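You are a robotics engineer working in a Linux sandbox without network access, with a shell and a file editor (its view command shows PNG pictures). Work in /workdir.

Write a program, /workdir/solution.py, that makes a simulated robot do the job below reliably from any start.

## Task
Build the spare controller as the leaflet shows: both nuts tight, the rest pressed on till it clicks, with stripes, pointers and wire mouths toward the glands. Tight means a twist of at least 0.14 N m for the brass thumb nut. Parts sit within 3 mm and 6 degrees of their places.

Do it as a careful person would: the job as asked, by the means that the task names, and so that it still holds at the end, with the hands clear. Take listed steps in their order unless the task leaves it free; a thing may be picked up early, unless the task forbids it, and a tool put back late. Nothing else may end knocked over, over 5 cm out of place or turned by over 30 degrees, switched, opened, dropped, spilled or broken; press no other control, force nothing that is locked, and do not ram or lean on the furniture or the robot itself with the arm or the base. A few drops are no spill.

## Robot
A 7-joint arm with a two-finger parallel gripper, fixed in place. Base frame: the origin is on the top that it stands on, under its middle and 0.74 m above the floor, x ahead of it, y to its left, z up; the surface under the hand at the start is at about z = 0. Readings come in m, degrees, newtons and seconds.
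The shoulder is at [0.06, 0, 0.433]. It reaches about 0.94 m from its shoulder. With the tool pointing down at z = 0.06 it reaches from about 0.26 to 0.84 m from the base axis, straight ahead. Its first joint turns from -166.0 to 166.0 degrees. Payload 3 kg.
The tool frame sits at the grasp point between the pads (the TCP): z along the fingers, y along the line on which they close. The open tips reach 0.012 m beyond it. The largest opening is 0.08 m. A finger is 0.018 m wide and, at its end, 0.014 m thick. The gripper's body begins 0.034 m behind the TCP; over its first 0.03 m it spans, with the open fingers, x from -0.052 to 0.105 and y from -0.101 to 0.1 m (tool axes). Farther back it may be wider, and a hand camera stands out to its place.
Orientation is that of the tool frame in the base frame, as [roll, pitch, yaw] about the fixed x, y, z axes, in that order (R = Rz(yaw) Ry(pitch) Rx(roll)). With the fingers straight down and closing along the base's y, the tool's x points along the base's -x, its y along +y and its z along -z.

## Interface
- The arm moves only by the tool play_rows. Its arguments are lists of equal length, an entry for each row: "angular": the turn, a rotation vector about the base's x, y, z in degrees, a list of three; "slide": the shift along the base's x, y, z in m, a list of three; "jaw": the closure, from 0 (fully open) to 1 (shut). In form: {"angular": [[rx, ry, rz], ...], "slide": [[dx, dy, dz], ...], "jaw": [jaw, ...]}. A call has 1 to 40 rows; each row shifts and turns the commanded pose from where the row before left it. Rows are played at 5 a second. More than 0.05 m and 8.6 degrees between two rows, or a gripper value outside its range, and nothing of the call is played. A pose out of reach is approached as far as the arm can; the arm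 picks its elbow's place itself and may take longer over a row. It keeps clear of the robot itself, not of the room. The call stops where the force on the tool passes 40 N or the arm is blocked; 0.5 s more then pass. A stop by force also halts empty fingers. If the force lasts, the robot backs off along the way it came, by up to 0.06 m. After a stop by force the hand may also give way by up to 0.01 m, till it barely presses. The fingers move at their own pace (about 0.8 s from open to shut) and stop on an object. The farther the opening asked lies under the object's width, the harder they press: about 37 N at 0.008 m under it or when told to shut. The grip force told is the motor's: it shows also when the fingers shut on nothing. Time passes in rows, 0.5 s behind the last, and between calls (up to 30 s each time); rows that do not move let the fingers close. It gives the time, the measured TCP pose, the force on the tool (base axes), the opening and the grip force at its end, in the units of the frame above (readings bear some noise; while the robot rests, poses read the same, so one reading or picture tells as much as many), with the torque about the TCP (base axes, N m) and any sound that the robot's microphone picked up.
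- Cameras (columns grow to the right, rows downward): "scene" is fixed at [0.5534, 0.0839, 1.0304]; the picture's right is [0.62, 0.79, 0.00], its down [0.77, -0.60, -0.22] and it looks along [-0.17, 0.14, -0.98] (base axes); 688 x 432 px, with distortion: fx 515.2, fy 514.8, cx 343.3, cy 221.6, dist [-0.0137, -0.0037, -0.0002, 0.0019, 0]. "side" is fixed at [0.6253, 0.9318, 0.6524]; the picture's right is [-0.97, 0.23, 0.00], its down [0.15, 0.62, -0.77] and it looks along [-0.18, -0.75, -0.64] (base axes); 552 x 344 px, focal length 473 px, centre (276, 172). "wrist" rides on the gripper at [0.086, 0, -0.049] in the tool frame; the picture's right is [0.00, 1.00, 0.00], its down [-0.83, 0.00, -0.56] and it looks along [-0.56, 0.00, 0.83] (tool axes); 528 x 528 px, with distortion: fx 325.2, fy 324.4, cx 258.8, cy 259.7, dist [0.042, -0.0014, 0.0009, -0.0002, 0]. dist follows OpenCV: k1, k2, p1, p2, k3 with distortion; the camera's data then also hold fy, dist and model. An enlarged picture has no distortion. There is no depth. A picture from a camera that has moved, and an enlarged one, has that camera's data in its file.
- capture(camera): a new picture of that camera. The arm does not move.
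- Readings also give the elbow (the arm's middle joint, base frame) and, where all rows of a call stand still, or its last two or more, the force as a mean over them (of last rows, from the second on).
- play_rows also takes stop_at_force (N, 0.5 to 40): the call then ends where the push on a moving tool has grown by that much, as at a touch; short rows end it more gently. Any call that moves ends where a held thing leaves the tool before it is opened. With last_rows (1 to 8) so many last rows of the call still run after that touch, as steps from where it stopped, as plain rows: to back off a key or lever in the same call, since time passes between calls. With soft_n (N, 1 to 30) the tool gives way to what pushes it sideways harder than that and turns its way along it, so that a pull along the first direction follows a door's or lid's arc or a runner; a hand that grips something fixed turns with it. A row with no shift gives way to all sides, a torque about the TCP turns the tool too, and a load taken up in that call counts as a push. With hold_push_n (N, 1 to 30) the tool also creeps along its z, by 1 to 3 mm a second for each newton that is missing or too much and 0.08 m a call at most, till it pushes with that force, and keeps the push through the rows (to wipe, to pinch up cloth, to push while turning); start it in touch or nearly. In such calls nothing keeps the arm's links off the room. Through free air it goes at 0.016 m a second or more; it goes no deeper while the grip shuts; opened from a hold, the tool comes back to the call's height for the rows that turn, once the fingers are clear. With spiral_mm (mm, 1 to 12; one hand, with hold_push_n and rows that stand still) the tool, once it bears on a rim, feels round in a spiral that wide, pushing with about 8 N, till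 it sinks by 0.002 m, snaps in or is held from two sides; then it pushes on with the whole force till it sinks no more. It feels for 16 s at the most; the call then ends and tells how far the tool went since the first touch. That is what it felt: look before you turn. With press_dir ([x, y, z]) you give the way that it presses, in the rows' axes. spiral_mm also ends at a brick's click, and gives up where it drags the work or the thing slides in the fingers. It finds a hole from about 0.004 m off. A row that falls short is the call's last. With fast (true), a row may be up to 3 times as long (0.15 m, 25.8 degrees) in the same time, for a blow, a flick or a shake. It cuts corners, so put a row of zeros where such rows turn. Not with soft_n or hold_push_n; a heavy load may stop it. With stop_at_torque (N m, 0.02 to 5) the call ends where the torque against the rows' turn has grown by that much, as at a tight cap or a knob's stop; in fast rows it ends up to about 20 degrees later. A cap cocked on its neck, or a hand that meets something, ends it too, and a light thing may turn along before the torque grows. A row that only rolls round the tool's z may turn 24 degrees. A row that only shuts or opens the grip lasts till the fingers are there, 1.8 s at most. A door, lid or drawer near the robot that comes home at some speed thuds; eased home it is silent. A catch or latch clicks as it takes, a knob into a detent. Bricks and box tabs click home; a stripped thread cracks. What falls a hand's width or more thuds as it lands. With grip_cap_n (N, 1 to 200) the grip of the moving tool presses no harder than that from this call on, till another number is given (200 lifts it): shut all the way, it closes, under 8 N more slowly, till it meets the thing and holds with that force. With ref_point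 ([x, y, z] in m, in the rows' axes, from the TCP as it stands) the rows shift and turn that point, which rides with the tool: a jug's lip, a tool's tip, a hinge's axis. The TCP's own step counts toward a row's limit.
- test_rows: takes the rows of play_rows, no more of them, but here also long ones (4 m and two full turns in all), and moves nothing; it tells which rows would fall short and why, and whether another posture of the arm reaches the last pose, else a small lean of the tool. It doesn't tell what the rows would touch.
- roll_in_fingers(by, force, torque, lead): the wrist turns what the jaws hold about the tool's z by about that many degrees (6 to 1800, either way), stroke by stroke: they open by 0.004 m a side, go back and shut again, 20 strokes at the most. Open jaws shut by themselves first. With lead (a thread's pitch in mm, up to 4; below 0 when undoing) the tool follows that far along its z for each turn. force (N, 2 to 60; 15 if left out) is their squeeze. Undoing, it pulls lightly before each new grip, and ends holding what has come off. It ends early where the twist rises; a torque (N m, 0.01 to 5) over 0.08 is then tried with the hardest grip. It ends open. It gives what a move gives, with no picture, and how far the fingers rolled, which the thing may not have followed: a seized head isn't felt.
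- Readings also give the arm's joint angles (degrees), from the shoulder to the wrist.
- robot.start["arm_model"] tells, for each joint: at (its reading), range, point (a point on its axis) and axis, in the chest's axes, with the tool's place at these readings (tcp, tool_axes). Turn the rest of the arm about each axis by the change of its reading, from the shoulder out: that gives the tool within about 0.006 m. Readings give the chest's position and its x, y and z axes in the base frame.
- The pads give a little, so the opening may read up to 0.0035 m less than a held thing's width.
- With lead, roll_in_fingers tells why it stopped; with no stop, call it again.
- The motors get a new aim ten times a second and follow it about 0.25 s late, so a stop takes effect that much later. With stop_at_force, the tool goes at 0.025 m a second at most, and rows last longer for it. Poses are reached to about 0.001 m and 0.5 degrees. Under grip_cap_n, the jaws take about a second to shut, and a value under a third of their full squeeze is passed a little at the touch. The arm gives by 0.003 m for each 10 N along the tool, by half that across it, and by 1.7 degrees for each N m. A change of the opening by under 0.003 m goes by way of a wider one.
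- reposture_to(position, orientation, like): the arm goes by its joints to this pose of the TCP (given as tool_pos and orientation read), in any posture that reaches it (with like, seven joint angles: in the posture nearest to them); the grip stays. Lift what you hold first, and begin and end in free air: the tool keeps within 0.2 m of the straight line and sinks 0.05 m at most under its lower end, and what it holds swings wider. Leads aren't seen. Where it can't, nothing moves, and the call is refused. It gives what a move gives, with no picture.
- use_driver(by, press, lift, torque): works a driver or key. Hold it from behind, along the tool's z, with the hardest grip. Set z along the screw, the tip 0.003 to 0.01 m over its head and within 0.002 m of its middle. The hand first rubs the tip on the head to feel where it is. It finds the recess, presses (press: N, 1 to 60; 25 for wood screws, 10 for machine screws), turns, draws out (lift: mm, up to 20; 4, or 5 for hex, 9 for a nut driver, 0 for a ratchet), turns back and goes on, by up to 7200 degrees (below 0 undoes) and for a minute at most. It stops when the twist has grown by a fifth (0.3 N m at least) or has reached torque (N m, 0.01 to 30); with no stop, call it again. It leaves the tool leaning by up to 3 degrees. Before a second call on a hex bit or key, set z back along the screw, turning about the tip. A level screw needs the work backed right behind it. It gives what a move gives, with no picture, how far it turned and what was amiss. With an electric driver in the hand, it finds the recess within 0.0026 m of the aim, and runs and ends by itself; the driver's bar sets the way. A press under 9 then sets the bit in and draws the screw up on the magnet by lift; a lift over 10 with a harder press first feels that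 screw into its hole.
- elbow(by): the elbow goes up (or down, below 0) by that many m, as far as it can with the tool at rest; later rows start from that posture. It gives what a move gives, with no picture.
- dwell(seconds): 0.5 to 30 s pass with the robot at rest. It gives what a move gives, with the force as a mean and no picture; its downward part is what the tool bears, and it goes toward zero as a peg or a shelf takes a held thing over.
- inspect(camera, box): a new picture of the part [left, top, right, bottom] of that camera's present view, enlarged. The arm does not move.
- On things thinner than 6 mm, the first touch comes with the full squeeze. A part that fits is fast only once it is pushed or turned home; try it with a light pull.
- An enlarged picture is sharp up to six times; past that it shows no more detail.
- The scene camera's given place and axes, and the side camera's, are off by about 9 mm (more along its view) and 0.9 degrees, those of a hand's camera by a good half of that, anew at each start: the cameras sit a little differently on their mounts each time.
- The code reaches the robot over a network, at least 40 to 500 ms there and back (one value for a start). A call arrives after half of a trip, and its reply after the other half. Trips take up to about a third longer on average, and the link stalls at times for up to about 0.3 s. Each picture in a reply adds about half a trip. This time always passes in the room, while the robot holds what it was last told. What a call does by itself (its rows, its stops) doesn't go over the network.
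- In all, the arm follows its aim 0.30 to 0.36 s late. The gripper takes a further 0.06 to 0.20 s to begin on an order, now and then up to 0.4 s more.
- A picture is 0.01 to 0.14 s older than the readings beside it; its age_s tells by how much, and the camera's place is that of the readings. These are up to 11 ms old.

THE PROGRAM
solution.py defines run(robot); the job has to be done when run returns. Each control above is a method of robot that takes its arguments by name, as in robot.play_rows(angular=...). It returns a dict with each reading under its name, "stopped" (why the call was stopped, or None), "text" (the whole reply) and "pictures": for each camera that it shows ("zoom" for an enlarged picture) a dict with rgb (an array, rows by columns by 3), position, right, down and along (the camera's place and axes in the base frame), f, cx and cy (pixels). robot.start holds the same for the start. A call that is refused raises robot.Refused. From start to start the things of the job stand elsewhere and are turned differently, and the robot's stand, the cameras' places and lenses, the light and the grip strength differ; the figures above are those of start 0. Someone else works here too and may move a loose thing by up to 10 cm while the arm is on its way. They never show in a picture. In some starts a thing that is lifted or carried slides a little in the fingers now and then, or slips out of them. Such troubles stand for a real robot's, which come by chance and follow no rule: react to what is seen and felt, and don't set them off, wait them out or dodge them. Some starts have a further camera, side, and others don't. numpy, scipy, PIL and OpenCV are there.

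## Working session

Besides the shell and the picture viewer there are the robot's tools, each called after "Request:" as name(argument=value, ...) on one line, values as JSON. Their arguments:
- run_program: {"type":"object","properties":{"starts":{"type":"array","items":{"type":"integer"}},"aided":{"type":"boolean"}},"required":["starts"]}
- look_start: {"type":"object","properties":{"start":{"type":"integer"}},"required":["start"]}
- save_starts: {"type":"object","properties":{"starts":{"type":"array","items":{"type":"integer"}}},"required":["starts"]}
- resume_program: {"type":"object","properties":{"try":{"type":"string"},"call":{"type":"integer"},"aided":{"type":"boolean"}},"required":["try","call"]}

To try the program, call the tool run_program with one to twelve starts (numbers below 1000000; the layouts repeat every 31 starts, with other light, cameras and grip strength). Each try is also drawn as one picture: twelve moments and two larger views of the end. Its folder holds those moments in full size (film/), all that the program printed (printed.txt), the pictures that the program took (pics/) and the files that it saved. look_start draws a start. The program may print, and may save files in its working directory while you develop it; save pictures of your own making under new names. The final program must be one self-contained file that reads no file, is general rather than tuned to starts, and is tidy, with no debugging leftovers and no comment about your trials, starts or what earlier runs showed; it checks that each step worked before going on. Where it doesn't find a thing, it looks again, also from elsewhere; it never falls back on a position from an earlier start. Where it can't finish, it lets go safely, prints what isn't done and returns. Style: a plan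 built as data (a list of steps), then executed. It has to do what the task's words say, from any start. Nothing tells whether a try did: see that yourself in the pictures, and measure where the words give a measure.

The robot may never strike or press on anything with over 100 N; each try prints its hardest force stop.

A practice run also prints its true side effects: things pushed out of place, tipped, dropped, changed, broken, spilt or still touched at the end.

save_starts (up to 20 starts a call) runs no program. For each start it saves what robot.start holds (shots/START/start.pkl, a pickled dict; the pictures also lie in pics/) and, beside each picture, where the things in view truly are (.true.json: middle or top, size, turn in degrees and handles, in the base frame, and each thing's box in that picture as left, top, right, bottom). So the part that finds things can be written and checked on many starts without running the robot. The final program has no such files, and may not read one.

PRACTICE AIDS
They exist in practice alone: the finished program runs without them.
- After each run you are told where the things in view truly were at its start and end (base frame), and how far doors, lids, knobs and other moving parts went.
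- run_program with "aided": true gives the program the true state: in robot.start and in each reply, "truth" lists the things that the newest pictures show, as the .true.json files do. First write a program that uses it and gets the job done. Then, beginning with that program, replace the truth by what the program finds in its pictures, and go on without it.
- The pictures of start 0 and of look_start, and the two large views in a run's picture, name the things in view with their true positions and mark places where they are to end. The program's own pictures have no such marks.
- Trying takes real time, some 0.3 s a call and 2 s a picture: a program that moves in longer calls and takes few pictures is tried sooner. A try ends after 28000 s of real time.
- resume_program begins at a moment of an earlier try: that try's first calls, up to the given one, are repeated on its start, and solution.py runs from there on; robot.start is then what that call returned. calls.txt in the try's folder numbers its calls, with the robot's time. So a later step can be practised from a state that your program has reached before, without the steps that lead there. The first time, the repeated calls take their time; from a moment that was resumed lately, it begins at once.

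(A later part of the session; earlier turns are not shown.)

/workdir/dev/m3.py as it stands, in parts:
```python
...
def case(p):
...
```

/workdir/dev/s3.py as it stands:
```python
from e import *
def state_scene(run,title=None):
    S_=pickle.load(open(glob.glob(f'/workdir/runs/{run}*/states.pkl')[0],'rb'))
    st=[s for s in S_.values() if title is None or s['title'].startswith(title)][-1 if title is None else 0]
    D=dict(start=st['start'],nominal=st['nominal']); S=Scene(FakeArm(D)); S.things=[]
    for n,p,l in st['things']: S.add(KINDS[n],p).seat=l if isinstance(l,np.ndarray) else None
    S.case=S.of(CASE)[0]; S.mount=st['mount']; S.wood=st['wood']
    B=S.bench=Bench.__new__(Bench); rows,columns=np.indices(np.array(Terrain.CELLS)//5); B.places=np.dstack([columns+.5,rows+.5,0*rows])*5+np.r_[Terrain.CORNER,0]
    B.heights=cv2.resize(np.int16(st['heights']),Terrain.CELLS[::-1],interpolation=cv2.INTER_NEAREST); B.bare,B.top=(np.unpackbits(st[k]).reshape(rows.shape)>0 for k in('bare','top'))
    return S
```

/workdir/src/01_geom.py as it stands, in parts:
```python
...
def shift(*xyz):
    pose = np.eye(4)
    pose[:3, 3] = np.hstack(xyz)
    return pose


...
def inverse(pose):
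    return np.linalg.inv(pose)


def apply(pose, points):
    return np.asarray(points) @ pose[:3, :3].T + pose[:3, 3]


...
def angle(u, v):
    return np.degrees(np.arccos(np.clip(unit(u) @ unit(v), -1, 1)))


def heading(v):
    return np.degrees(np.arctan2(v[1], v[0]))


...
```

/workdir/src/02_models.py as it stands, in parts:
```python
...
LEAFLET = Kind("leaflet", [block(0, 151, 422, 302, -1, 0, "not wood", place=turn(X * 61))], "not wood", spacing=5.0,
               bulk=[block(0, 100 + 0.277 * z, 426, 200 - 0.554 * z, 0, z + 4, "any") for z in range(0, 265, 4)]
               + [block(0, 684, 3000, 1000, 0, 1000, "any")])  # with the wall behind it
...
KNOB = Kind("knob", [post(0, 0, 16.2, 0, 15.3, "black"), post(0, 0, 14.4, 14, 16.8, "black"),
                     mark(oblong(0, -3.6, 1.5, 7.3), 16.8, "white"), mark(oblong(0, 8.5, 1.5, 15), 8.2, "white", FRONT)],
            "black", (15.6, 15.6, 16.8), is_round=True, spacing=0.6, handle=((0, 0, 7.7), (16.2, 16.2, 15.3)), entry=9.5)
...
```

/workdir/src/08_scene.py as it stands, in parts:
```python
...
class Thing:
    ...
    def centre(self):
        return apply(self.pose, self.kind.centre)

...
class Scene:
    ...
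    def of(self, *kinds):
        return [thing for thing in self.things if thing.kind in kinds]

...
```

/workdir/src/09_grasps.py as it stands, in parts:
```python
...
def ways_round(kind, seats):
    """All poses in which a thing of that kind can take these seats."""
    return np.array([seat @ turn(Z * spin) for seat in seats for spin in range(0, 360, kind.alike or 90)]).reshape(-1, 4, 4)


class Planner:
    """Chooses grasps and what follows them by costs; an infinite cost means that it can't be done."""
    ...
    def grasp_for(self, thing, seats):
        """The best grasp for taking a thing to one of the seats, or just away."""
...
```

Request:
run_program(starts=[157,158,159,160,161,162,163,164,165,166,167])

```text
start 157: the program ran to its end; ended at 1742 s after 717 calls; force stops 0; side effects: none; picture: runs/050_start157/film.png
truly, at the start (base frame, m): circuit board middle [0.477, 0.136, 0.013], turned -177.0 degrees; capacitor middle [0.464, 0.3, 0.019], turned -158.0 degrees; capacitor middle [0.776, 0.137, 0.011], turned 98.0 degrees; relay middle [0.595, 0.08, 0.009], turned -1.0 degrees; blade fuse middle [0.199, 0.214, 0.004], turned 33.0 degrees; two-way terminal plug middle [0.676, 0.464, 0.012], turned -169.0 degrees; three-way terminal plug middle [0.607, 0.218, 0.007], turned -6.0 degrees; four-way terminal plug middle [0.64, 0.199, 0.012], turned -36.0 degrees; control knob middle [0.266, 0.339, 0.009], turned -48.0 degrees; control knob middle [0.215, 0.382, 0.009], turned 173.0 degrees; brass thumb nut middle [0.533, 0.262, 0.01], turned 29.0 degrees; brass thumb nut middle [0.515, 0.387, 0.01], turned -8.0 degrees; leaflet middle [0.431, 0.526, 0.133], turned -2.0 degrees; short parts holder middle [0.65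, 0.35, 0.007], turned 0.0 degrees
truly, at the end (base frame, m): circuit board middle [0.41, 0.285, 0.029], turned 0.0 degrees; capacitor middle [0.373, 0.318, 0.04], turned 0.0 degrees; capacitor middle [0.406, 0.318, 0.04], turned 0.0 degrees; relay middle [0.358, 0.283, 0.035], turned 0.0 degrees; blade fuse middle [0.448, 0.285, 0.034], turned 0.0 degrees; two-way terminal plug middle [0.36, 0.249, 0.031], turned 1.0 degrees; three-way terminal plug middle [0.398, 0.249, 0.031], turned 0.0 degrees; four-way terminal plug middle [0.442, 0.249, 0.031], turned 0.0 degrees; control knob middle [0.476, 0.32, 0.035], turned -1.0 degrees; control knob middle [0.444, 0.319, 0.035], turned 2.0 degrees; brass thumb nut middle [0.482, 0.271, 0.027], turned 46.0 degrees; brass thumb nut middle [0.338, 0.321, 0.027], turned -48.0 degrees; leaflet middle [0.431, 0.526, 0.133], turned -2.0 degrees
The controller is built.

start 158: the program ran to its end; ended at 1490 s after 644 calls; force stops 0; side effects: none; picture: runs/050_start158/film.png
truly, at the start (base frame, m): circuit board middle [0.155, 0.387, 0.013], turned -179.0 degrees; capacitor middle [0.28, 0.248, 0.011], turned -15.0 degrees; capacitor middle [0.412, 0.384, 0.019], turned -96.0 degrees; relay middle [0.653, 0.463, 0.012], turned -157.0 degrees; blade fuse middle [0.637, 0.198, 0.004], turned 112.0 degrees; two-way terminal plug middle [0.389, 0.343, 0.02], turned 91.0 degrees; three-way terminal plug middle [0.522, 0.289, 0.012], turned 152.0 degrees; four-way terminal plug middle [0.384, 0.149, 0.012], turned -41.0 degrees; control knob middle [0.509, 0.223, 0.009], turned -155.0 degrees; control knob middle [0.395, 0.456, 0.009], turned -146.0 degrees; brass thumb nut middle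 [0.329, 0.461, 0.01], turned 92.0 degrees; brass thumb nut middle [0.462, 0.149, 0.01], turned -55.0 degrees; long parts holder middle [0.67, 0.315, 0.007], turned 0.0 degrees; short parts holder middle [0.601, 0.43, 0.007], turned -11.0 degrees; leaflet middle [0.489, 0.589, 0.133], turned -2.0 degrees
truly, at the end (base frame, m): circuit board middle [0.411, 0.334, 0.029], turned 0.0 degrees; capacitor middle [0.407, 0.367, 0.04], turned 0.0 degrees; capacitor middle [0.375, 0.367, 0.04], turned 0.0 degrees; relay middle [0.358, 0.332, 0.035], turned 0.0 degrees; blade fuse middle [0.449, 0.334, 0.034], turned 0.0 degrees; two-way terminal plug middle [0.361, 0.298, 0.031], turned 0.0 degrees; three-way terminal plug middle [0.399, 0.298, 0.031], turned -1.0 degrees; four-way terminal plug middle [0.443, 0.298, 0.031], turned 0.0 degrees; control knob middle [0.477, 0.368, 0.035], turned 1.0 degrees; control knob middle [0.445, 0.368, 0.035], turned 2.0 degrees; brass thumb nut middle [0.338, 0.371, 0.027], turned 76.0 degrees; brass thumb nut middle [0.482, 0.321, 0.027], turned -51.0 degrees; leaflet middle [0.489, 0.589, 0.133], turned -2.0 degrees
The controller is built.

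start 159: the program ran to its end; ended at 1701 s after 667 calls; force stops 0; side effects: none; picture: runs/050_start159/film.png
truly, at the start (base frame, m): circuit board middle [0.122, 0.279, 0.013], turned -4.0 degrees; capacitor middle [0.457, 0.174, 0.011], turned 40.0 degrees; capacitor middle [0.462, 0.07, 0.011], turned -168.0 degrees; relay middle [0.395, 0.244, 0.017], turned -179.0 degrees; blade fuse middle [0.711, 0.258, 0.007], turned -128.0 degrees; two-way terminal plug middle [0.41, 0.146, 0.012], turned 136.0 degrees; three-way terminal plug middle [0.646, 0.225, 0.018], turned 66.0 degrees; four-way terminal plug middle [0.485, 0.369, 0.012], turned -154.0 degrees; control knob middle [0.136, 0.528, 0.009], turned 138.0 degrees; control knob middle [0.278, 0.383, 0.009], turned 124.0 degrees; brass thumb nut middle [0.226, 0.162, 0.01], turned -132.0 degrees; brass thumb nut middle [0.371, 0.138, 0.01], turned -15.0 degrees; long parts holder middle [0.594, 0.232, 0.007], turned 14.0 degrees
truly, at the end (base frame, m): circuit board middle [0.36, 0.285, 0.029], turned 0.0 degrees; capacitor middle [0.356, 0.318, 0.04], turned 0.0 degrees; capacitor middle [0.325, 0.318, 0.04], turned 0.0 degrees; relay middle [0.308, 0.283, 0.035], turned -180.0 degrees; blade fuse middle [0.398, 0.285, 0.033], turned 0.0 degrees; two-way terminal plug middle [0.31, 0.249, 0.032], turned 0.0 degrees; three-way terminal plug middle [0.348, 0.249, 0.031], turned 0.0 degrees; four-way terminal plug middle [0.392, 0.249, 0.031], turned 0.0 degrees; control knob middle [0.136, 0.528, 0.009], turned 138.0 degrees; control knob middle [0.426, 0.319, 0.035], turned -1.0 degrees; brass thumb nut middle [0.288, 0.321, 0.027], turned -131.0 degrees; brass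 thumb nut middle [0.432, 0.271, 0.027], turned -77.0 degrees; leaflet middle [0.385, 0.528, 0.133], turned 4.0 degrees
both knobs: the knob leaves the fingers no room
both knobs: the knob leaves the fingers no room
both knobs: the knob leaves the fingers no room
both knobs: the knob leaves the fingers no room
both knobs: the knob leaves the fingers no room
both knobs: the knob leaves the fingers no room
both knobs: the knob leaves the fingers no room
both knobs: the knob leaves the fingers no room
both knobs: the knob leaves the fingers no room
both knobs: the knob leaves the fingers no room
both knobs: the knob leaves the fingers no room
both knobs: the knob leaves the fingers no room
both knobs: the knob leaves the fingers no room
both knobs: the knob leaves the fingers no room
Not done: both knobs; last check

start 160: the program ran to its end; ended at 1796 s after 684 calls; force stops 0; side effects: none; picture: runs/050_start160/film.png
truly, at the start (base frame, m): circuit board middle [0.414, 0.146, 0.013], turned -90.0 degrees; capacitor middle [0.232, 0.356, 0.011], turned 168.0 degrees; capacitor middle [0.776, 0.218, 0.011], turned -96.0 degrees; relay middle [0.513, 0.142, 0.009], turned -141.0 degrees; blade fuse middle [0.755, 0.446, 0.004], turned 118.0 degrees; two-way terminal plug middle [0.489, 0.31, 0.02], turned -66.0 degrees; three-way terminal plug middle [0.826, 0.287, 0.012], turned -179.0 degrees; four-way terminal plug middle [0.517, 0.389, 0.012], turned 92.0 degrees; control knob middle [0.058, 0.407, 0.009], turned 19.0 degrees; control knob middle [0.351, 0.439, 0.009], turned -148.0 degrees; brass thumb nut middle [0.5, 0.231, 0.01], turned -28.0 degrees; brass thumb nut middle [0.56, 0.203, 0.01], turned -83.0 degrees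; leaflet middle [0.463, 0.595, 0.133], turned 1.0 degrees
truly, at the end (base frame, m): circuit board middle [0.41, 0.336, 0.029], turned 0.0 degrees; capacitor middle [0.406, 0.369, 0.04], turned 0.0 degrees; capacitor middle [0.373, 0.368, 0.04], turned 0.0 degrees; relay middle [0.358, 0.333, 0.035], turned -180.0 degrees; blade fuse middle [0.448, 0.336, 0.033], turned 0.0 degrees; two-way terminal plug middle [0.36, 0.299, 0.031], turned -1.0 degrees; three-way terminal plug middle [0.398, 0.3, 0.031], turned 0.0 degrees; four-way terminal plug middle [0.443, 0.3, 0.031], turned 0.0 degrees; control knob middle [0.476, 0.37, 0.035], turned 1.0 degrees; control knob middle [0.444, 0.37, 0.035], turned 2.0 degrees; brass thumb nut middle [0.338, 0.371, 0.027], turned -43.0 degrees; brass thumb nut middle [0.482, 0.321, 0.027], turned -74.0 degrees; leaflet middle [0.463, 0.595, 0.133], turned 1.0 degrees
board onto the studs: the circuit board isn't where it was expected
both knobs: the knob has slipped out of the fingers
The controller is built.

start 161: the program ran to its end; ended at 1652 s after 760 calls; force stops 0; side effects: none; picture: runs/050_start161/film.png
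truly, at the start (base frame, m): circuit board middle [0.231, 0.663, 0.013], turned -114.0 degrees; capacitor middle [0.217, 0.24, 0.011], turned -149.0 degrees; capacitor middle [0.461, 0.337, 0.011], turned -46.0 degrees; relay middle [0.407, -0.012, 0.009], turned 153.0 degrees; blade fuse middle [0.22, 0.491, 0.004], turned -179.0 degrees; two-way terminal plug middle [0.192, 0.427, 0.012], turned 116.0 degrees; three-way terminal plug middle [0.355, 0.418, 0.02], turned 40.0 degrees; four-way terminal plug middle [0.23, 0.324, 0.012], turned 108.0 degrees; control knob middle [0.464, 0.42, 0.009], turned 3.0 degrees; control knob middle [0.45, 0.727, 0.009], turned 82.0 degrees; brass thumb nut middle [0.237, 0.137, 0.01], turned 50.0 degrees; brass thumb nut middle [0.449, 0.354, 0.01], turned -84.0 degrees
truly, at the end (base frame, m): circuit board middle [0.334, 0.441, 0.029], turned -90.0 degrees; capacitor middle [0.367, 0.477, 0.04], turned -90.0 degrees; capacitor middle [0.367, 0.445, 0.04], turned -90.0 degrees; relay middle [0.332, 0.493, 0.035], turned 90.0 degrees; blade fuse middle [0.334, 0.403, 0.033], turned 90.0 degrees; two-way terminal plug middle [0.298, 0.491, 0.031], turned -90.0 degrees; three-way terminal plug middle [0.298, 0.453, 0.031], turned -90.0 degrees; four-way terminal plug middle [0.298, 0.409, 0.031], turned -90.0 degrees; control knob middle [0.368, 0.407, 0.035], turned -91.0 degrees; control knob middle [0.368, 0.375, 0.035], turned -91.0 degrees; brass thumb nut middle [0.321, 0.368, 0.027], turned 40.0 degrees; brass thumb nut middle [0.371, 0.512, 0.027], turned -45.0 degrees; long parts holder middle [0.315, 0.18, 0.007], turned -90.0 degrees; short parts holder middle [0.4, 0.2, 0.007], turned -90.0 degrees; leaflet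 middle [0.589, 0.44, 0.133], turned -90.0 degrees
board onto the studs: the 3-way plug wasn't caught by the fingers
relay: the relay wasn't caught by the fingers
fuse: the fuse wasn't caught by the fingers
fuse: the fuse wasn't caught by the fingers
The controller is built.

start 162: the program ran to its end; ended at 1566 s after 655 calls; force stops 0; side effects: none; picture: runs/050_start162/film.png
truly, at the start (base frame, m): circuit board middle [0.127, 0.349, 0.013], turned -26.0 degrees; capacitor middle [0.37, 0.333, 0.011], turned 47.0 degrees; capacitor middle [0.713, 0.383, 0.011], turned 66.0 degrees; relay middle [0.474, 0.196, 0.02], turned -100.0 degrees; blade fuse middle [0.378, 0.268, 0.022], turned 70.0 degrees; two-way terminal plug middle [0.511, 0.068, 0.012], turned 51.0 degrees; three-way terminal plug middle [0.651, 0.054, 0.012], turned 82.0 degrees; four-way terminal plug middle [0.765, 0.139, 0.012], turned -31.0 degrees; control knob middle [0.463, 0.125, 0.009], turned 34.0 degrees; control knob middle [0.253, 0.298, 0.009], turned 158.0 degrees; brass thumb nut middle [0.289, 0.094, 0.01], turned 32.0 degrees; brass thumb nut middle [0.591, 0.136, 0.01], turned -78.0 degrees; long parts holder middle [0.72, 0.215, 0.007], turned 0.0 degrees; short parts holder middle [0.657, 0.315, 0.007], turned -18.0 degrees
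truly, at the end (base frame, m): circuit board middle [0.461, 0.234, 0.029], turned 0.0 degrees; capacitor middle [0.456, 0.267, 0.04], turned 0.0 degrees; capacitor middle [0.424, 0.267, 0.04], turned 0.0 degrees; relay middle [0.408, 0.232, 0.035], turned 0.0 degrees; blade fuse middle [0.499, 0.234, 0.033], turned -180.0 degrees; two-way terminal plug middle [0.411, 0.198, 0.032], turned 0.0 degrees; three-way terminal plug middle [0.449, 0.198, 0.031], turned 0.0 degrees; four-way terminal plug middle [0.493, 0.198, 0.031], turned 0.0 degrees; control knob middle [0.526, 0.268, 0.035], turned 0.0 degrees; control knob middle [0.494, 0.268, 0.035], turned -1.0 degrees; brass thumb nut middle [0.388, 0.271, 0.027], turned 44.0 degrees; brass thumb nut middle [0.532, 0.221, 0.027], turned -127.0 degrees; leaflet middle [0.46, 0.489, 0.133], turned 0.0 degrees; short parts holder middle [0.657, 0.315, 0.007], turned -18.0 degrees
both capacitors: the capacitor has slipped out of the fingers
three-way plug: the 3-way plug isn't where it was expected
The controller is built.

start 163: the program ran to its end; ended at 1430 s after 609 calls; force stops 0; side effects: none; picture: runs/050_start163/film.png
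truly, at the start (base frame, m): circuit board middle [0.295, 0.177, 0.013], turned -140.0 degrees; capacitor middle [0.45, -0.104, 0.019], turned 83.0 degrees; capacitor middle [0.351, -0.158, 0.011], turned -98.0 degrees; relay middle [0.839, -0.263, 0.009], turned -170.0 degrees; blade fuse middle [0.445, -0.201, 0.004], turned -179.0 degrees; two-way terminal plug middle [0.588, -0.401, 0.012], turned 175.0 degrees; three-way terminal plug middle [0.375, -0.2, 0.012], turned -69.0 degrees; four-way terminal plug middle [0.567, -0.335, 0.012], turned 149.0 degrees; control knob middle [0.585, -0.06, 0.009], turned 84.0 degrees; control knob middle [0.398, -0.161, 0.009], turned 31.0 degrees; brass thumb nut middle [0.495, -0.238, 0.01], turned -133.0 degrees; brass thumb nut middle [0.542, 0.047, 0.01], turned 44.0 degrees; leaflet middle [0.646, 0.127, 0.133], turned -45.0 degrees; short parts holder middle [0.672, -0.177, 0.007], turned -45.0 degrees
truly, at the end (base frame, m): circuit board middle [0.455, -0.053, 0.029], turned -45.0 degrees; capacitor middle [0.476, -0.027, 0.041], turned -45.0 degrees; capacitor middle [0.453, -0.004, 0.04], turned -45.0 degrees; relay middle [0.417, -0.017, 0.036], turned 135.0 degrees; blade fuse middle [0.482, -0.08, 0.034], turned -45.0 degrees; two-way terminal plug middle [0.395, -0.043, 0.032], turned -44.0 degrees; three-way terminal plug middle [0.422, -0.07, 0.031], turned -45.0 degrees; four-way terminal plug middle [0.453, -0.101, 0.031], turned -45.0 degrees; control knob middle [0.503, -0.053, 0.035], turned -46.0 degrees; control knob middle [0.526, -0.075, 0.035], turned -46.0 degrees; brass thumb nut middle [0.497, -0.114, 0.027], turned -129.0 degrees; brass thumb nut middle [0.431, 0.023, 0.027], turned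 55.0 degrees; leaflet middle [0.646, 0.127, 0.133], turned -45.0 degrees; long parts holder middle [0.626, -0.251, 0.007], turned -45.0 degrees; short parts holder middle [0.671, -0.178, 0.007], turned -45.0 degrees
The controller is built.

start 164: the program ran to its end; ended at 1539 s after 703 calls; force stops 0; side effects: none; picture: runs/050_start164/film.png
truly, at the start (base frame, m): circuit board middle [0.2, 0.291, 0.013], turned -123.0 degrees; capacitor middle [0.433, 0.119, 0.011], turned -175.0 degrees; capacitor middle [0.613, 0.177, 0.011], turned 172.0 degrees; relay middle [0.617, 0.381, 0.016], turned 73.0 degrees; blade fuse middle [0.535, 0.165, 0.004], turned 20.0 degrees; two-way terminal plug middle [0.506, 0.187, 0.007], turned 14.0 degrees; three-way terminal plug middle [0.435, 0.398, 0.012], turned -1.0 degrees; four-way terminal plug middle [0.73, 0.129, 0.012], turned -85.0 degrees; control knob middle [0.332, 0.185, 0.009], turned 168.0 degrees; control knob middle [0.285, 0.095, 0.009], turned -13.0 degrees; brass thumb nut middle [0.383, 0.096, 0.01], turned 127.0 degrees; brass thumb nut middle [0.515, 0.039, 0.01], turned 131.0 degrees; leaflet middle [0.44, 0.54, 0.133], turned -2.0 degrees
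truly, at the end (base frame, m): circuit board middle [0.411, 0.285, 0.029], turned 0.0 degrees; capacitor middle [0.375, 0.318, 0.04], turned 0.0 degrees; capacitor middle [0.406, 0.318, 0.04], turned 0.0 degrees; relay middle [0.359, 0.283, 0.036], turned 0.0 degrees; blade fuse middle [0.448, 0.285, 0.034], turned 0.0 degrees; two-way terminal plug middle [0.361, 0.249, 0.031], turned 0.0 degrees; three-way terminal plug middle [0.399, 0.249, 0.032], turned 0.0 degrees; four-way terminal plug middle [0.443, 0.249, 0.031], turned 0.0 degrees; control knob middle [0.445, 0.319, 0.035], turned 1.0 degrees; control knob middle [0.477, 0.319, 0.036], turned 1.0 degrees; brass thumb nut middle [0.338, 0.321, 0.027], turned 125.0 degrees; brass thumb nut middle [0.482, 0.271, 0.027], turned 92.0 degrees; leaflet middle [0.44, 0.54, 0.133], turned -2.0 degrees; long parts holder middle [0.67, 0.265, 0.007], turned 0.0 degrees
relay: the relay isn't where it was expected
relay: the relay has slipped out of the fingers
four-way plug: the 4-way plug has slipped out of the fingers
The controller is built.

start 165: the program ran to its end; ended at 1400 s after 664 calls; force stops 0; side effects: none; picture: runs/050_start165/film.png
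truly, at the start (base frame, m): circuit board middle [0.777, 0.379, 0.013], turned -116.0 degrees; capacitor middle [0.3, 0.132, 0.011], turned -85.0 degrees; capacitor middle [0.306, -0.188, 0.011], turned -125.0 degrees; relay middle [0.399, 0.057, 0.009], turned -24.0 degrees; blade fuse middle [0.483, 0.367, 0.004], turned -153.0 degrees; two-way terminal plug middle [0.242, -0.063, 0.012], turned 19.0 degrees; three-way terminal plug middle [0.317, -0.124, 0.012], turned 10.0 degrees; four-way terminal plug middle [0.321, 0.067, 0.012], turned -41.0 degrees; control knob middle [0.816, 0.235, 0.009], turned -159.0 degrees; control knob middle [0.524, 0.231, 0.009], turned 73.0 degrees; brass thumb nut middle [0.711, 0.132, 0.01], turned 141.0 degrees; brass thumb nut middle [0.379, 0.127, 0.01], turned 106.0 degrees; short parts holder middle [0.495, -0.071, 0.007], turned -135.0 degrees; long parts holder middle [0.421, -0.025, 0.007], turned -135.0 degrees; leaflet middle [0.78, -0.053, 0.133], turned -137.0 degrees; pump casing middle [0.308, -0.286, 0.065], turned -135.0 degrees
truly, at the end (base frame, m): circuit board middle [0.62, 0.145, 0.029], turned -135.0 degrees; capacitor middle [0.669, 0.147, 0.04], turned -135.0 degrees; capacitor middle [0.646, 0.124, 0.04], turned -135.0 degrees; relay middle [0.655, 0.183, 0.035], turned -135.0 degrees; blade fuse middle [0.593, 0.118, 0.034], turned -135.0 degrees; two-way terminal plug middle [0.63, 0.206, 0.031], turned -135.0 degrees; three-way terminal plug middle [0.603, 0.179, 0.031], turned -135.0 degrees; four-way terminal plug middle [0.572, 0.148, 0.031], turned -135.0 degrees; control knob middle [0.597, 0.074, 0.035], turned -136.0 degrees; control knob middle [0.62, 0.097, 0.035], turned -134.0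 degrees; brass thumb nut middle [0.695, 0.17, 0.027], turned 140.0 degrees; brass thumb nut middle [0.558, 0.104, 0.027], turned 41.0 degrees; long parts holder middle [0.421, -0.025, 0.007], turned -135.0 degrees; short parts holder middle [0.495, -0.071, 0.007], turned -135.0 degrees; leaflet middle [0.78, -0.053, 0.133], turned -137.0 degrees; pump casing middle [0.308, -0.286, 0.065], turned -135.0 degrees
both knobs: the knob doesn't sit in its place
The controller is built.

start 166: the program ran to its end; ended at 2035 s after 847 calls; force stops 0; side effects: none; picture: runs/050_start166/film.png
truly, at the start (base frame, m): circuit board middle [0.067, 0.293, 0.013], turned 30.0 degrees; capacitor middle [0.203, 0.402, 0.011], turned -178.0 degrees; capacitor middle [0.654, 0.51, 0.011], turned -170.0 degrees; relay middle [0.688, 0.458, 0.009], turned -139.0 degrees; blade fuse middle [0.556, 0.337, 0.008], turned 95.0 degrees; two-way terminal plug middle [0.252, 0.311, 0.02], turned 160.0 degrees; three-way terminal plug middle [0.264, 0.351, 0.02], turned 179.0 degrees; four-way terminal plug middle [0.583, 0.454, 0.012], turned -162.0 degrees; control knob middle [0.336, 0.221, 0.009], turned -176.0 degrees; control knob middle [0.019, 0.474, 0.009], turned 117.0 degrees; brass thumb nut middle [-0.003, 0.518, 0.01], turned -177.0 degrees; brass thumb nut middle [0.475, 0.073, 0.01], turned 67.0 degrees; leaflet middle [0.315, 0.584, 0.133], turned -2.0 degrees
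truly, at the end (base frame, m): circuit board middle [0.309, 0.335, 0.029], turned -1.0 degrees; capacitor middle [0.274, 0.368, 0.04], turned -1.0 degrees; capacitor middle [0.305, 0.368, 0.04], turned -1.0 degrees; relay middle [0.257, 0.333, 0.035], turned 179.0 degrees; blade fuse middle [0.348, 0.334, 0.034], turned -1.0 degrees; two-way terminal plug middle [0.259, 0.299, 0.032], turned -1.0 degrees; three-way terminal plug middle [0.297, 0.299, 0.031], turned -1.0 degrees; four-way terminal plug middle [0.341, 0.299, 0.031], turned -1.0 degrees; control knob middle [0.376, 0.368, 0.035], turned 0.0 degrees; control knob middle [0.344, 0.368, 0.035], turned -3.0 degrees; brass thumb nut middle [0.238, 0.371, 0.027], turned 159.0 degrees; brass thumb nut middle [0.382, 0.321, 0.027], turned 12.0 degrees; leaflet middle [0.315, 0.584, 0.133], turned -2.0 degrees; short parts holder middle [0.557, 0.404, 0.007], turned 0.0 degrees
both nuts tight: the thumb nut has slipped out of the fingers
both capacitors: the capacitor has slipped out of the fingers
both capacitors: the capacitor has slipped out of the fingers
relay: the relay isn't where it was expected
The controller is built.

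start 167: the program ran to its end; ended at 1851 s after 788 calls; force stops 0; side effects: none; picture: runs/050_start167/film.png
truly, at the start (base frame, m): circuit board middle [0.107, 0.323, 0.013], turned -161.0 degrees; capacitor middle [0.335, 0.109, 0.011], turned 155.0 degrees; capacitor middle [0.44, 0.385, 0.029], turned 145.0 degrees; relay middle [0.459, 0.208, 0.009], turned -171.0 degrees; blade fuse middle [0.376, 0.323, 0.012], turned -150.0 degrees; two-way terminal plug middle [0.406, 0.217, 0.012], turned 84.0 degrees; three-way terminal plug middle [0.799, 0.269, 0.012], turned 21.0 degrees; four-way terminal plug middle [0.436, 0.281, 0.02], turned 0.0 degrees; control knob middle [0.297, 0.44, 0.009], turned 26.0 degrees; control knob middle [0.125, 0.438, 0.009], turned -127.0 degrees; brass thumb nut middle [0.488, 0.286, 0.01], turned -81.0 degrees; brass thumb nut middle [0.231, 0.396, 0.01], turned -124.0 degrees; leaflet middle [0.234, 0.588, 0.133], turned -3.0 degrees
truly, at the end (base frame, m): circuit board middle [0.361, 0.335, 0.029], turned 0.0 degrees; capacitor middle [0.356, 0.368, 0.04], turned 0.0 degrees; capacitor middle [0.324, 0.368, 0.04], turned 0.0 degrees; relay middle [0.309, 0.333, 0.035], turned -180.0 degrees; blade fuse middle [0.399, 0.335, 0.034], turned 0.0 degrees; two-way terminal plug middle [0.311, 0.299, 0.031], turned 0.0 degrees; three-way terminal plug middle [0.349, 0.299, 0.031], turned 1.0 degrees; four-way terminal plug middle [0.393, 0.299, 0.031], turned 0.0 degrees; control knob middle [0.395, 0.369, 0.035], turned 2.0 degrees; control knob middle [0.427, 0.369, 0.035], turned 0.0 degrees; brass thumb nut middle [0.432, 0.321, 0.027], turned -66.0 degrees; brass thumb nut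 middle [0.288, 0.371, 0.027], turned -131.0 degrees; leaflet middle [0.234, 0.588, 0.133], turned -3.0 degrees
The controller is built.
```

View /workdir/runs/050_start159/film.png

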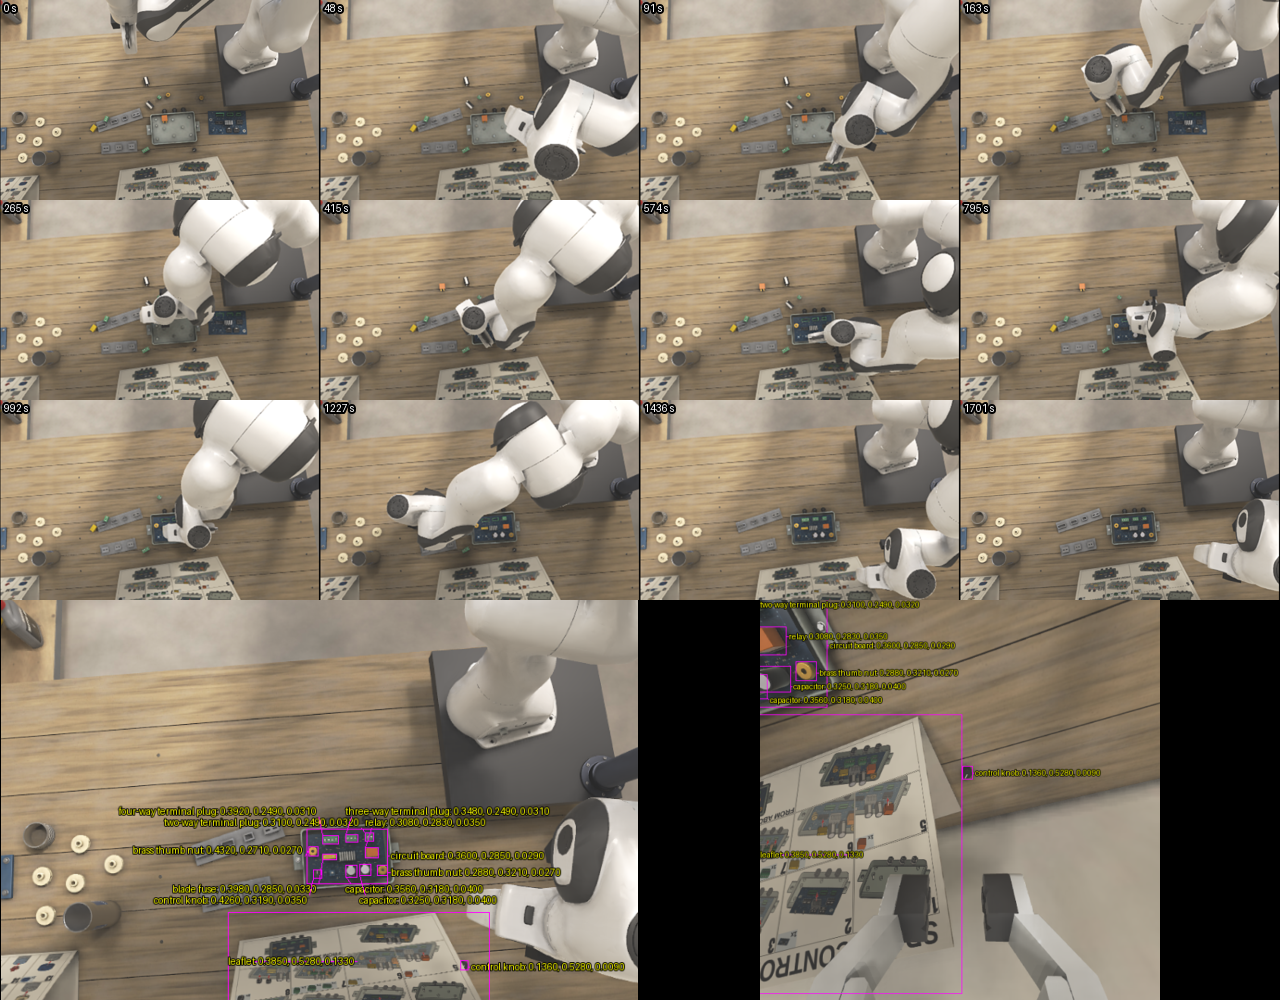

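```bash
cd /workdir; for d in runs/*_start66 runs/*_start97 runs/*_start128; do echo $d; grep -h -A9 "grasp knob \[1[23]" $d/full.txt | cut -c1-170 | tail -14; tail -2 $d/printed.txt; done; ls runs/050_start159/pics | grep png | tail -3
```

```text
runs/019_start66
48 226.9 [11. 36. 73.]
runs/026_start97
[623 2308] TIME LIMIT
[623 2308] end 171 pictures 2655 s real 197 s cpu 469 MB
runs/035_start128
[312 728] Not done: board onto the studs; both nuts tight; check of the board; both capacitors; relay; fuse; two-way plug; three-way plug; four-way plug; both knobs; last check
[312 728] end 139 pictures 877 s real 167 s cpu 471 MB
runs/036_start128
[174 624] The controller is built.
[174 624] end 48 pictures 342 s real 38 s cpu 286 MB
724_zoom.png
728_zoom.png
730_zoom.pnggrep: runs/019_start66/full.txt: No such file or directory
```

```bash
cd /workdir/dev; cat > n1.py <<'E'
from s3 import *
S=state_scene('035_start128','board'); Pn=Planner(S); L=S.of(LEAFLET)[0]
print('leaflet',apply(L.pose,LEAFLET.shape.middle),heading(L.pose[:3,0]),'case',S.case.pose[:3,3],heading(S.case.pose[:3,0]))
k=[t for t in S.of(KNOB) if t.centre[0]<200][0]; print(k.centre)
seats=ways_round(KNOB,[S.case.pose@shift(34,34,26.5)])
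def show(tag):
    g=Pn.grasp_for(k,seats)
    if g.cost<np.inf: T=k.pose@inverse(g.hold.pose); print(tag,round(g.cost,1),g.hold.rough,'tilt',round(angle(-T[:3,2],Z)),'side',round(heading(T[:3,0])),g.spare)
    else: print(tag,'inf')
show('as is'); L0=L.pose
for dx,dy in ((-5,0),(-10,0),(-20,0),(0,-5),(0,-10),(5,0),(10,0),(0,10)):
    L.pose=shift(dx,dy,0)@L0; show((dx,dy))
E
export OMP_NUM_THREADS=1; python3 n1.py; cat ../runs/050_start159/pics/730_zoom.json | head -c 600; ls ../runs/050_start159/pics | head -50 | tr '\n' ' '
```

```text
leaflet [385.5  506.43 131.82] 4.094458115263758 case [359.95 283.78   0.  ] 0.054913276843594455
[136.29 527.29   9.13]
as is inf
(-5, 0) inf
(-10, 0) inf
(-20, 0) inf
(0, -5) inf
(0, -10) inf
(5, 0) inf
(10, 0) inf
(0, 10) inf
{"position": [0.2106, 0.3728, 0.1962], "right": [-0.5009, -0.8655, -0.0023], "down": [-0.5061, 0.2908, 0.812], "along": [-0.7021, 0.4079, -0.5838], "f": 899.9, "cx": 660.4, "cy": 532.6, "age_s": 0.047}000_scene.json 000_scene.png 000_side.json 000_side.png 000_wrist.json 000_wrist.png 004_wrist.json 004_wrist.png 007_wrist.json 007_wrist.png 009_wrist.json 009_wrist.png 013_wrist.json 013_wrist.png 016_wrist.json 016_wrist.png 018_wrist.json 018_wrist.png 021_wrist.json 021_wrist.png 024_wrist.json 024_wrist.png 028_wrist.json 028_wrist.png 030_wrist.json 030_wrist.png 033_wrist.json 033_wrist.png 037_wrist.json 037_wrist.png 039_wrist.json 039_wrist.png 042_wrist.json 042_wrist.png 044_wrist.json 044_wrist.png 047_wrist.json 047_wrist.png 049_zoom.json 049_zoom.png 052_zoom.json 052_zoom.png 055_zoom.json 055_zoom.png 059_zoom.json 059_zoom.png 062_zoom.json 062_zoom.png 064_zoom.json 064_zoom.png 
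```

```bash
cd /workdir && cmp solution.py keep/solution_048.py && echo same && wc -l src/* && cat dev/n1.py && ls
```

```text
same
   218 src/01_geom.py
   126 src/02_models.py
   182 src/03_view.py
    72 src/04_world.py
    73 src/05_kinematics.py
   184 src/06_arm.py
   360 src/07_colour.py
   368 src/08_scene.py
   362 src/09_grasps.py
   272 src/10_skills.py
   151 src/11_plan.py
  2368 total
from s3 import *
S=state_scene('035_start128','board'); Pn=Planner(S); L=S.of(LEAFLET)[0]
print('leaflet',apply(L.pose,LEAFLET.shape.middle),heading(L.pose[:3,0]),'case',S.case.pose[:3,3],heading(S.case.pose[:3,0]))
k=[t for t in S.of(KNOB) if t.centre[0]<200][0]; print(k.centre)
seats=ways_round(KNOB,[S.case.pose@shift(34,34,26.5)])
def show(tag):
    g=Pn.grasp_for(k,seats)
    if g.cost<np.inf: T=k.pose@inverse(g.hold.pose); print(tag,round(g.cost,1),g.hold.rough,'tilt',round(angle(-T[:3,2],Z)),'side',round(heading(T[:3,0])),g.spare)
    else: print(tag,'inf')
show('as is'); L0=L.pose
for dx,dy in ((-5,0),(-10,0),(-20,0),(0,-5),(0,-10),(5,0),(10,0),(0,10)):
    L.pose=shift(dx,dy,0)@L0; show((dx,dy))
dev
keep
mk
pics
res
runs
shots
solution.py
src
start0
tab.py
```

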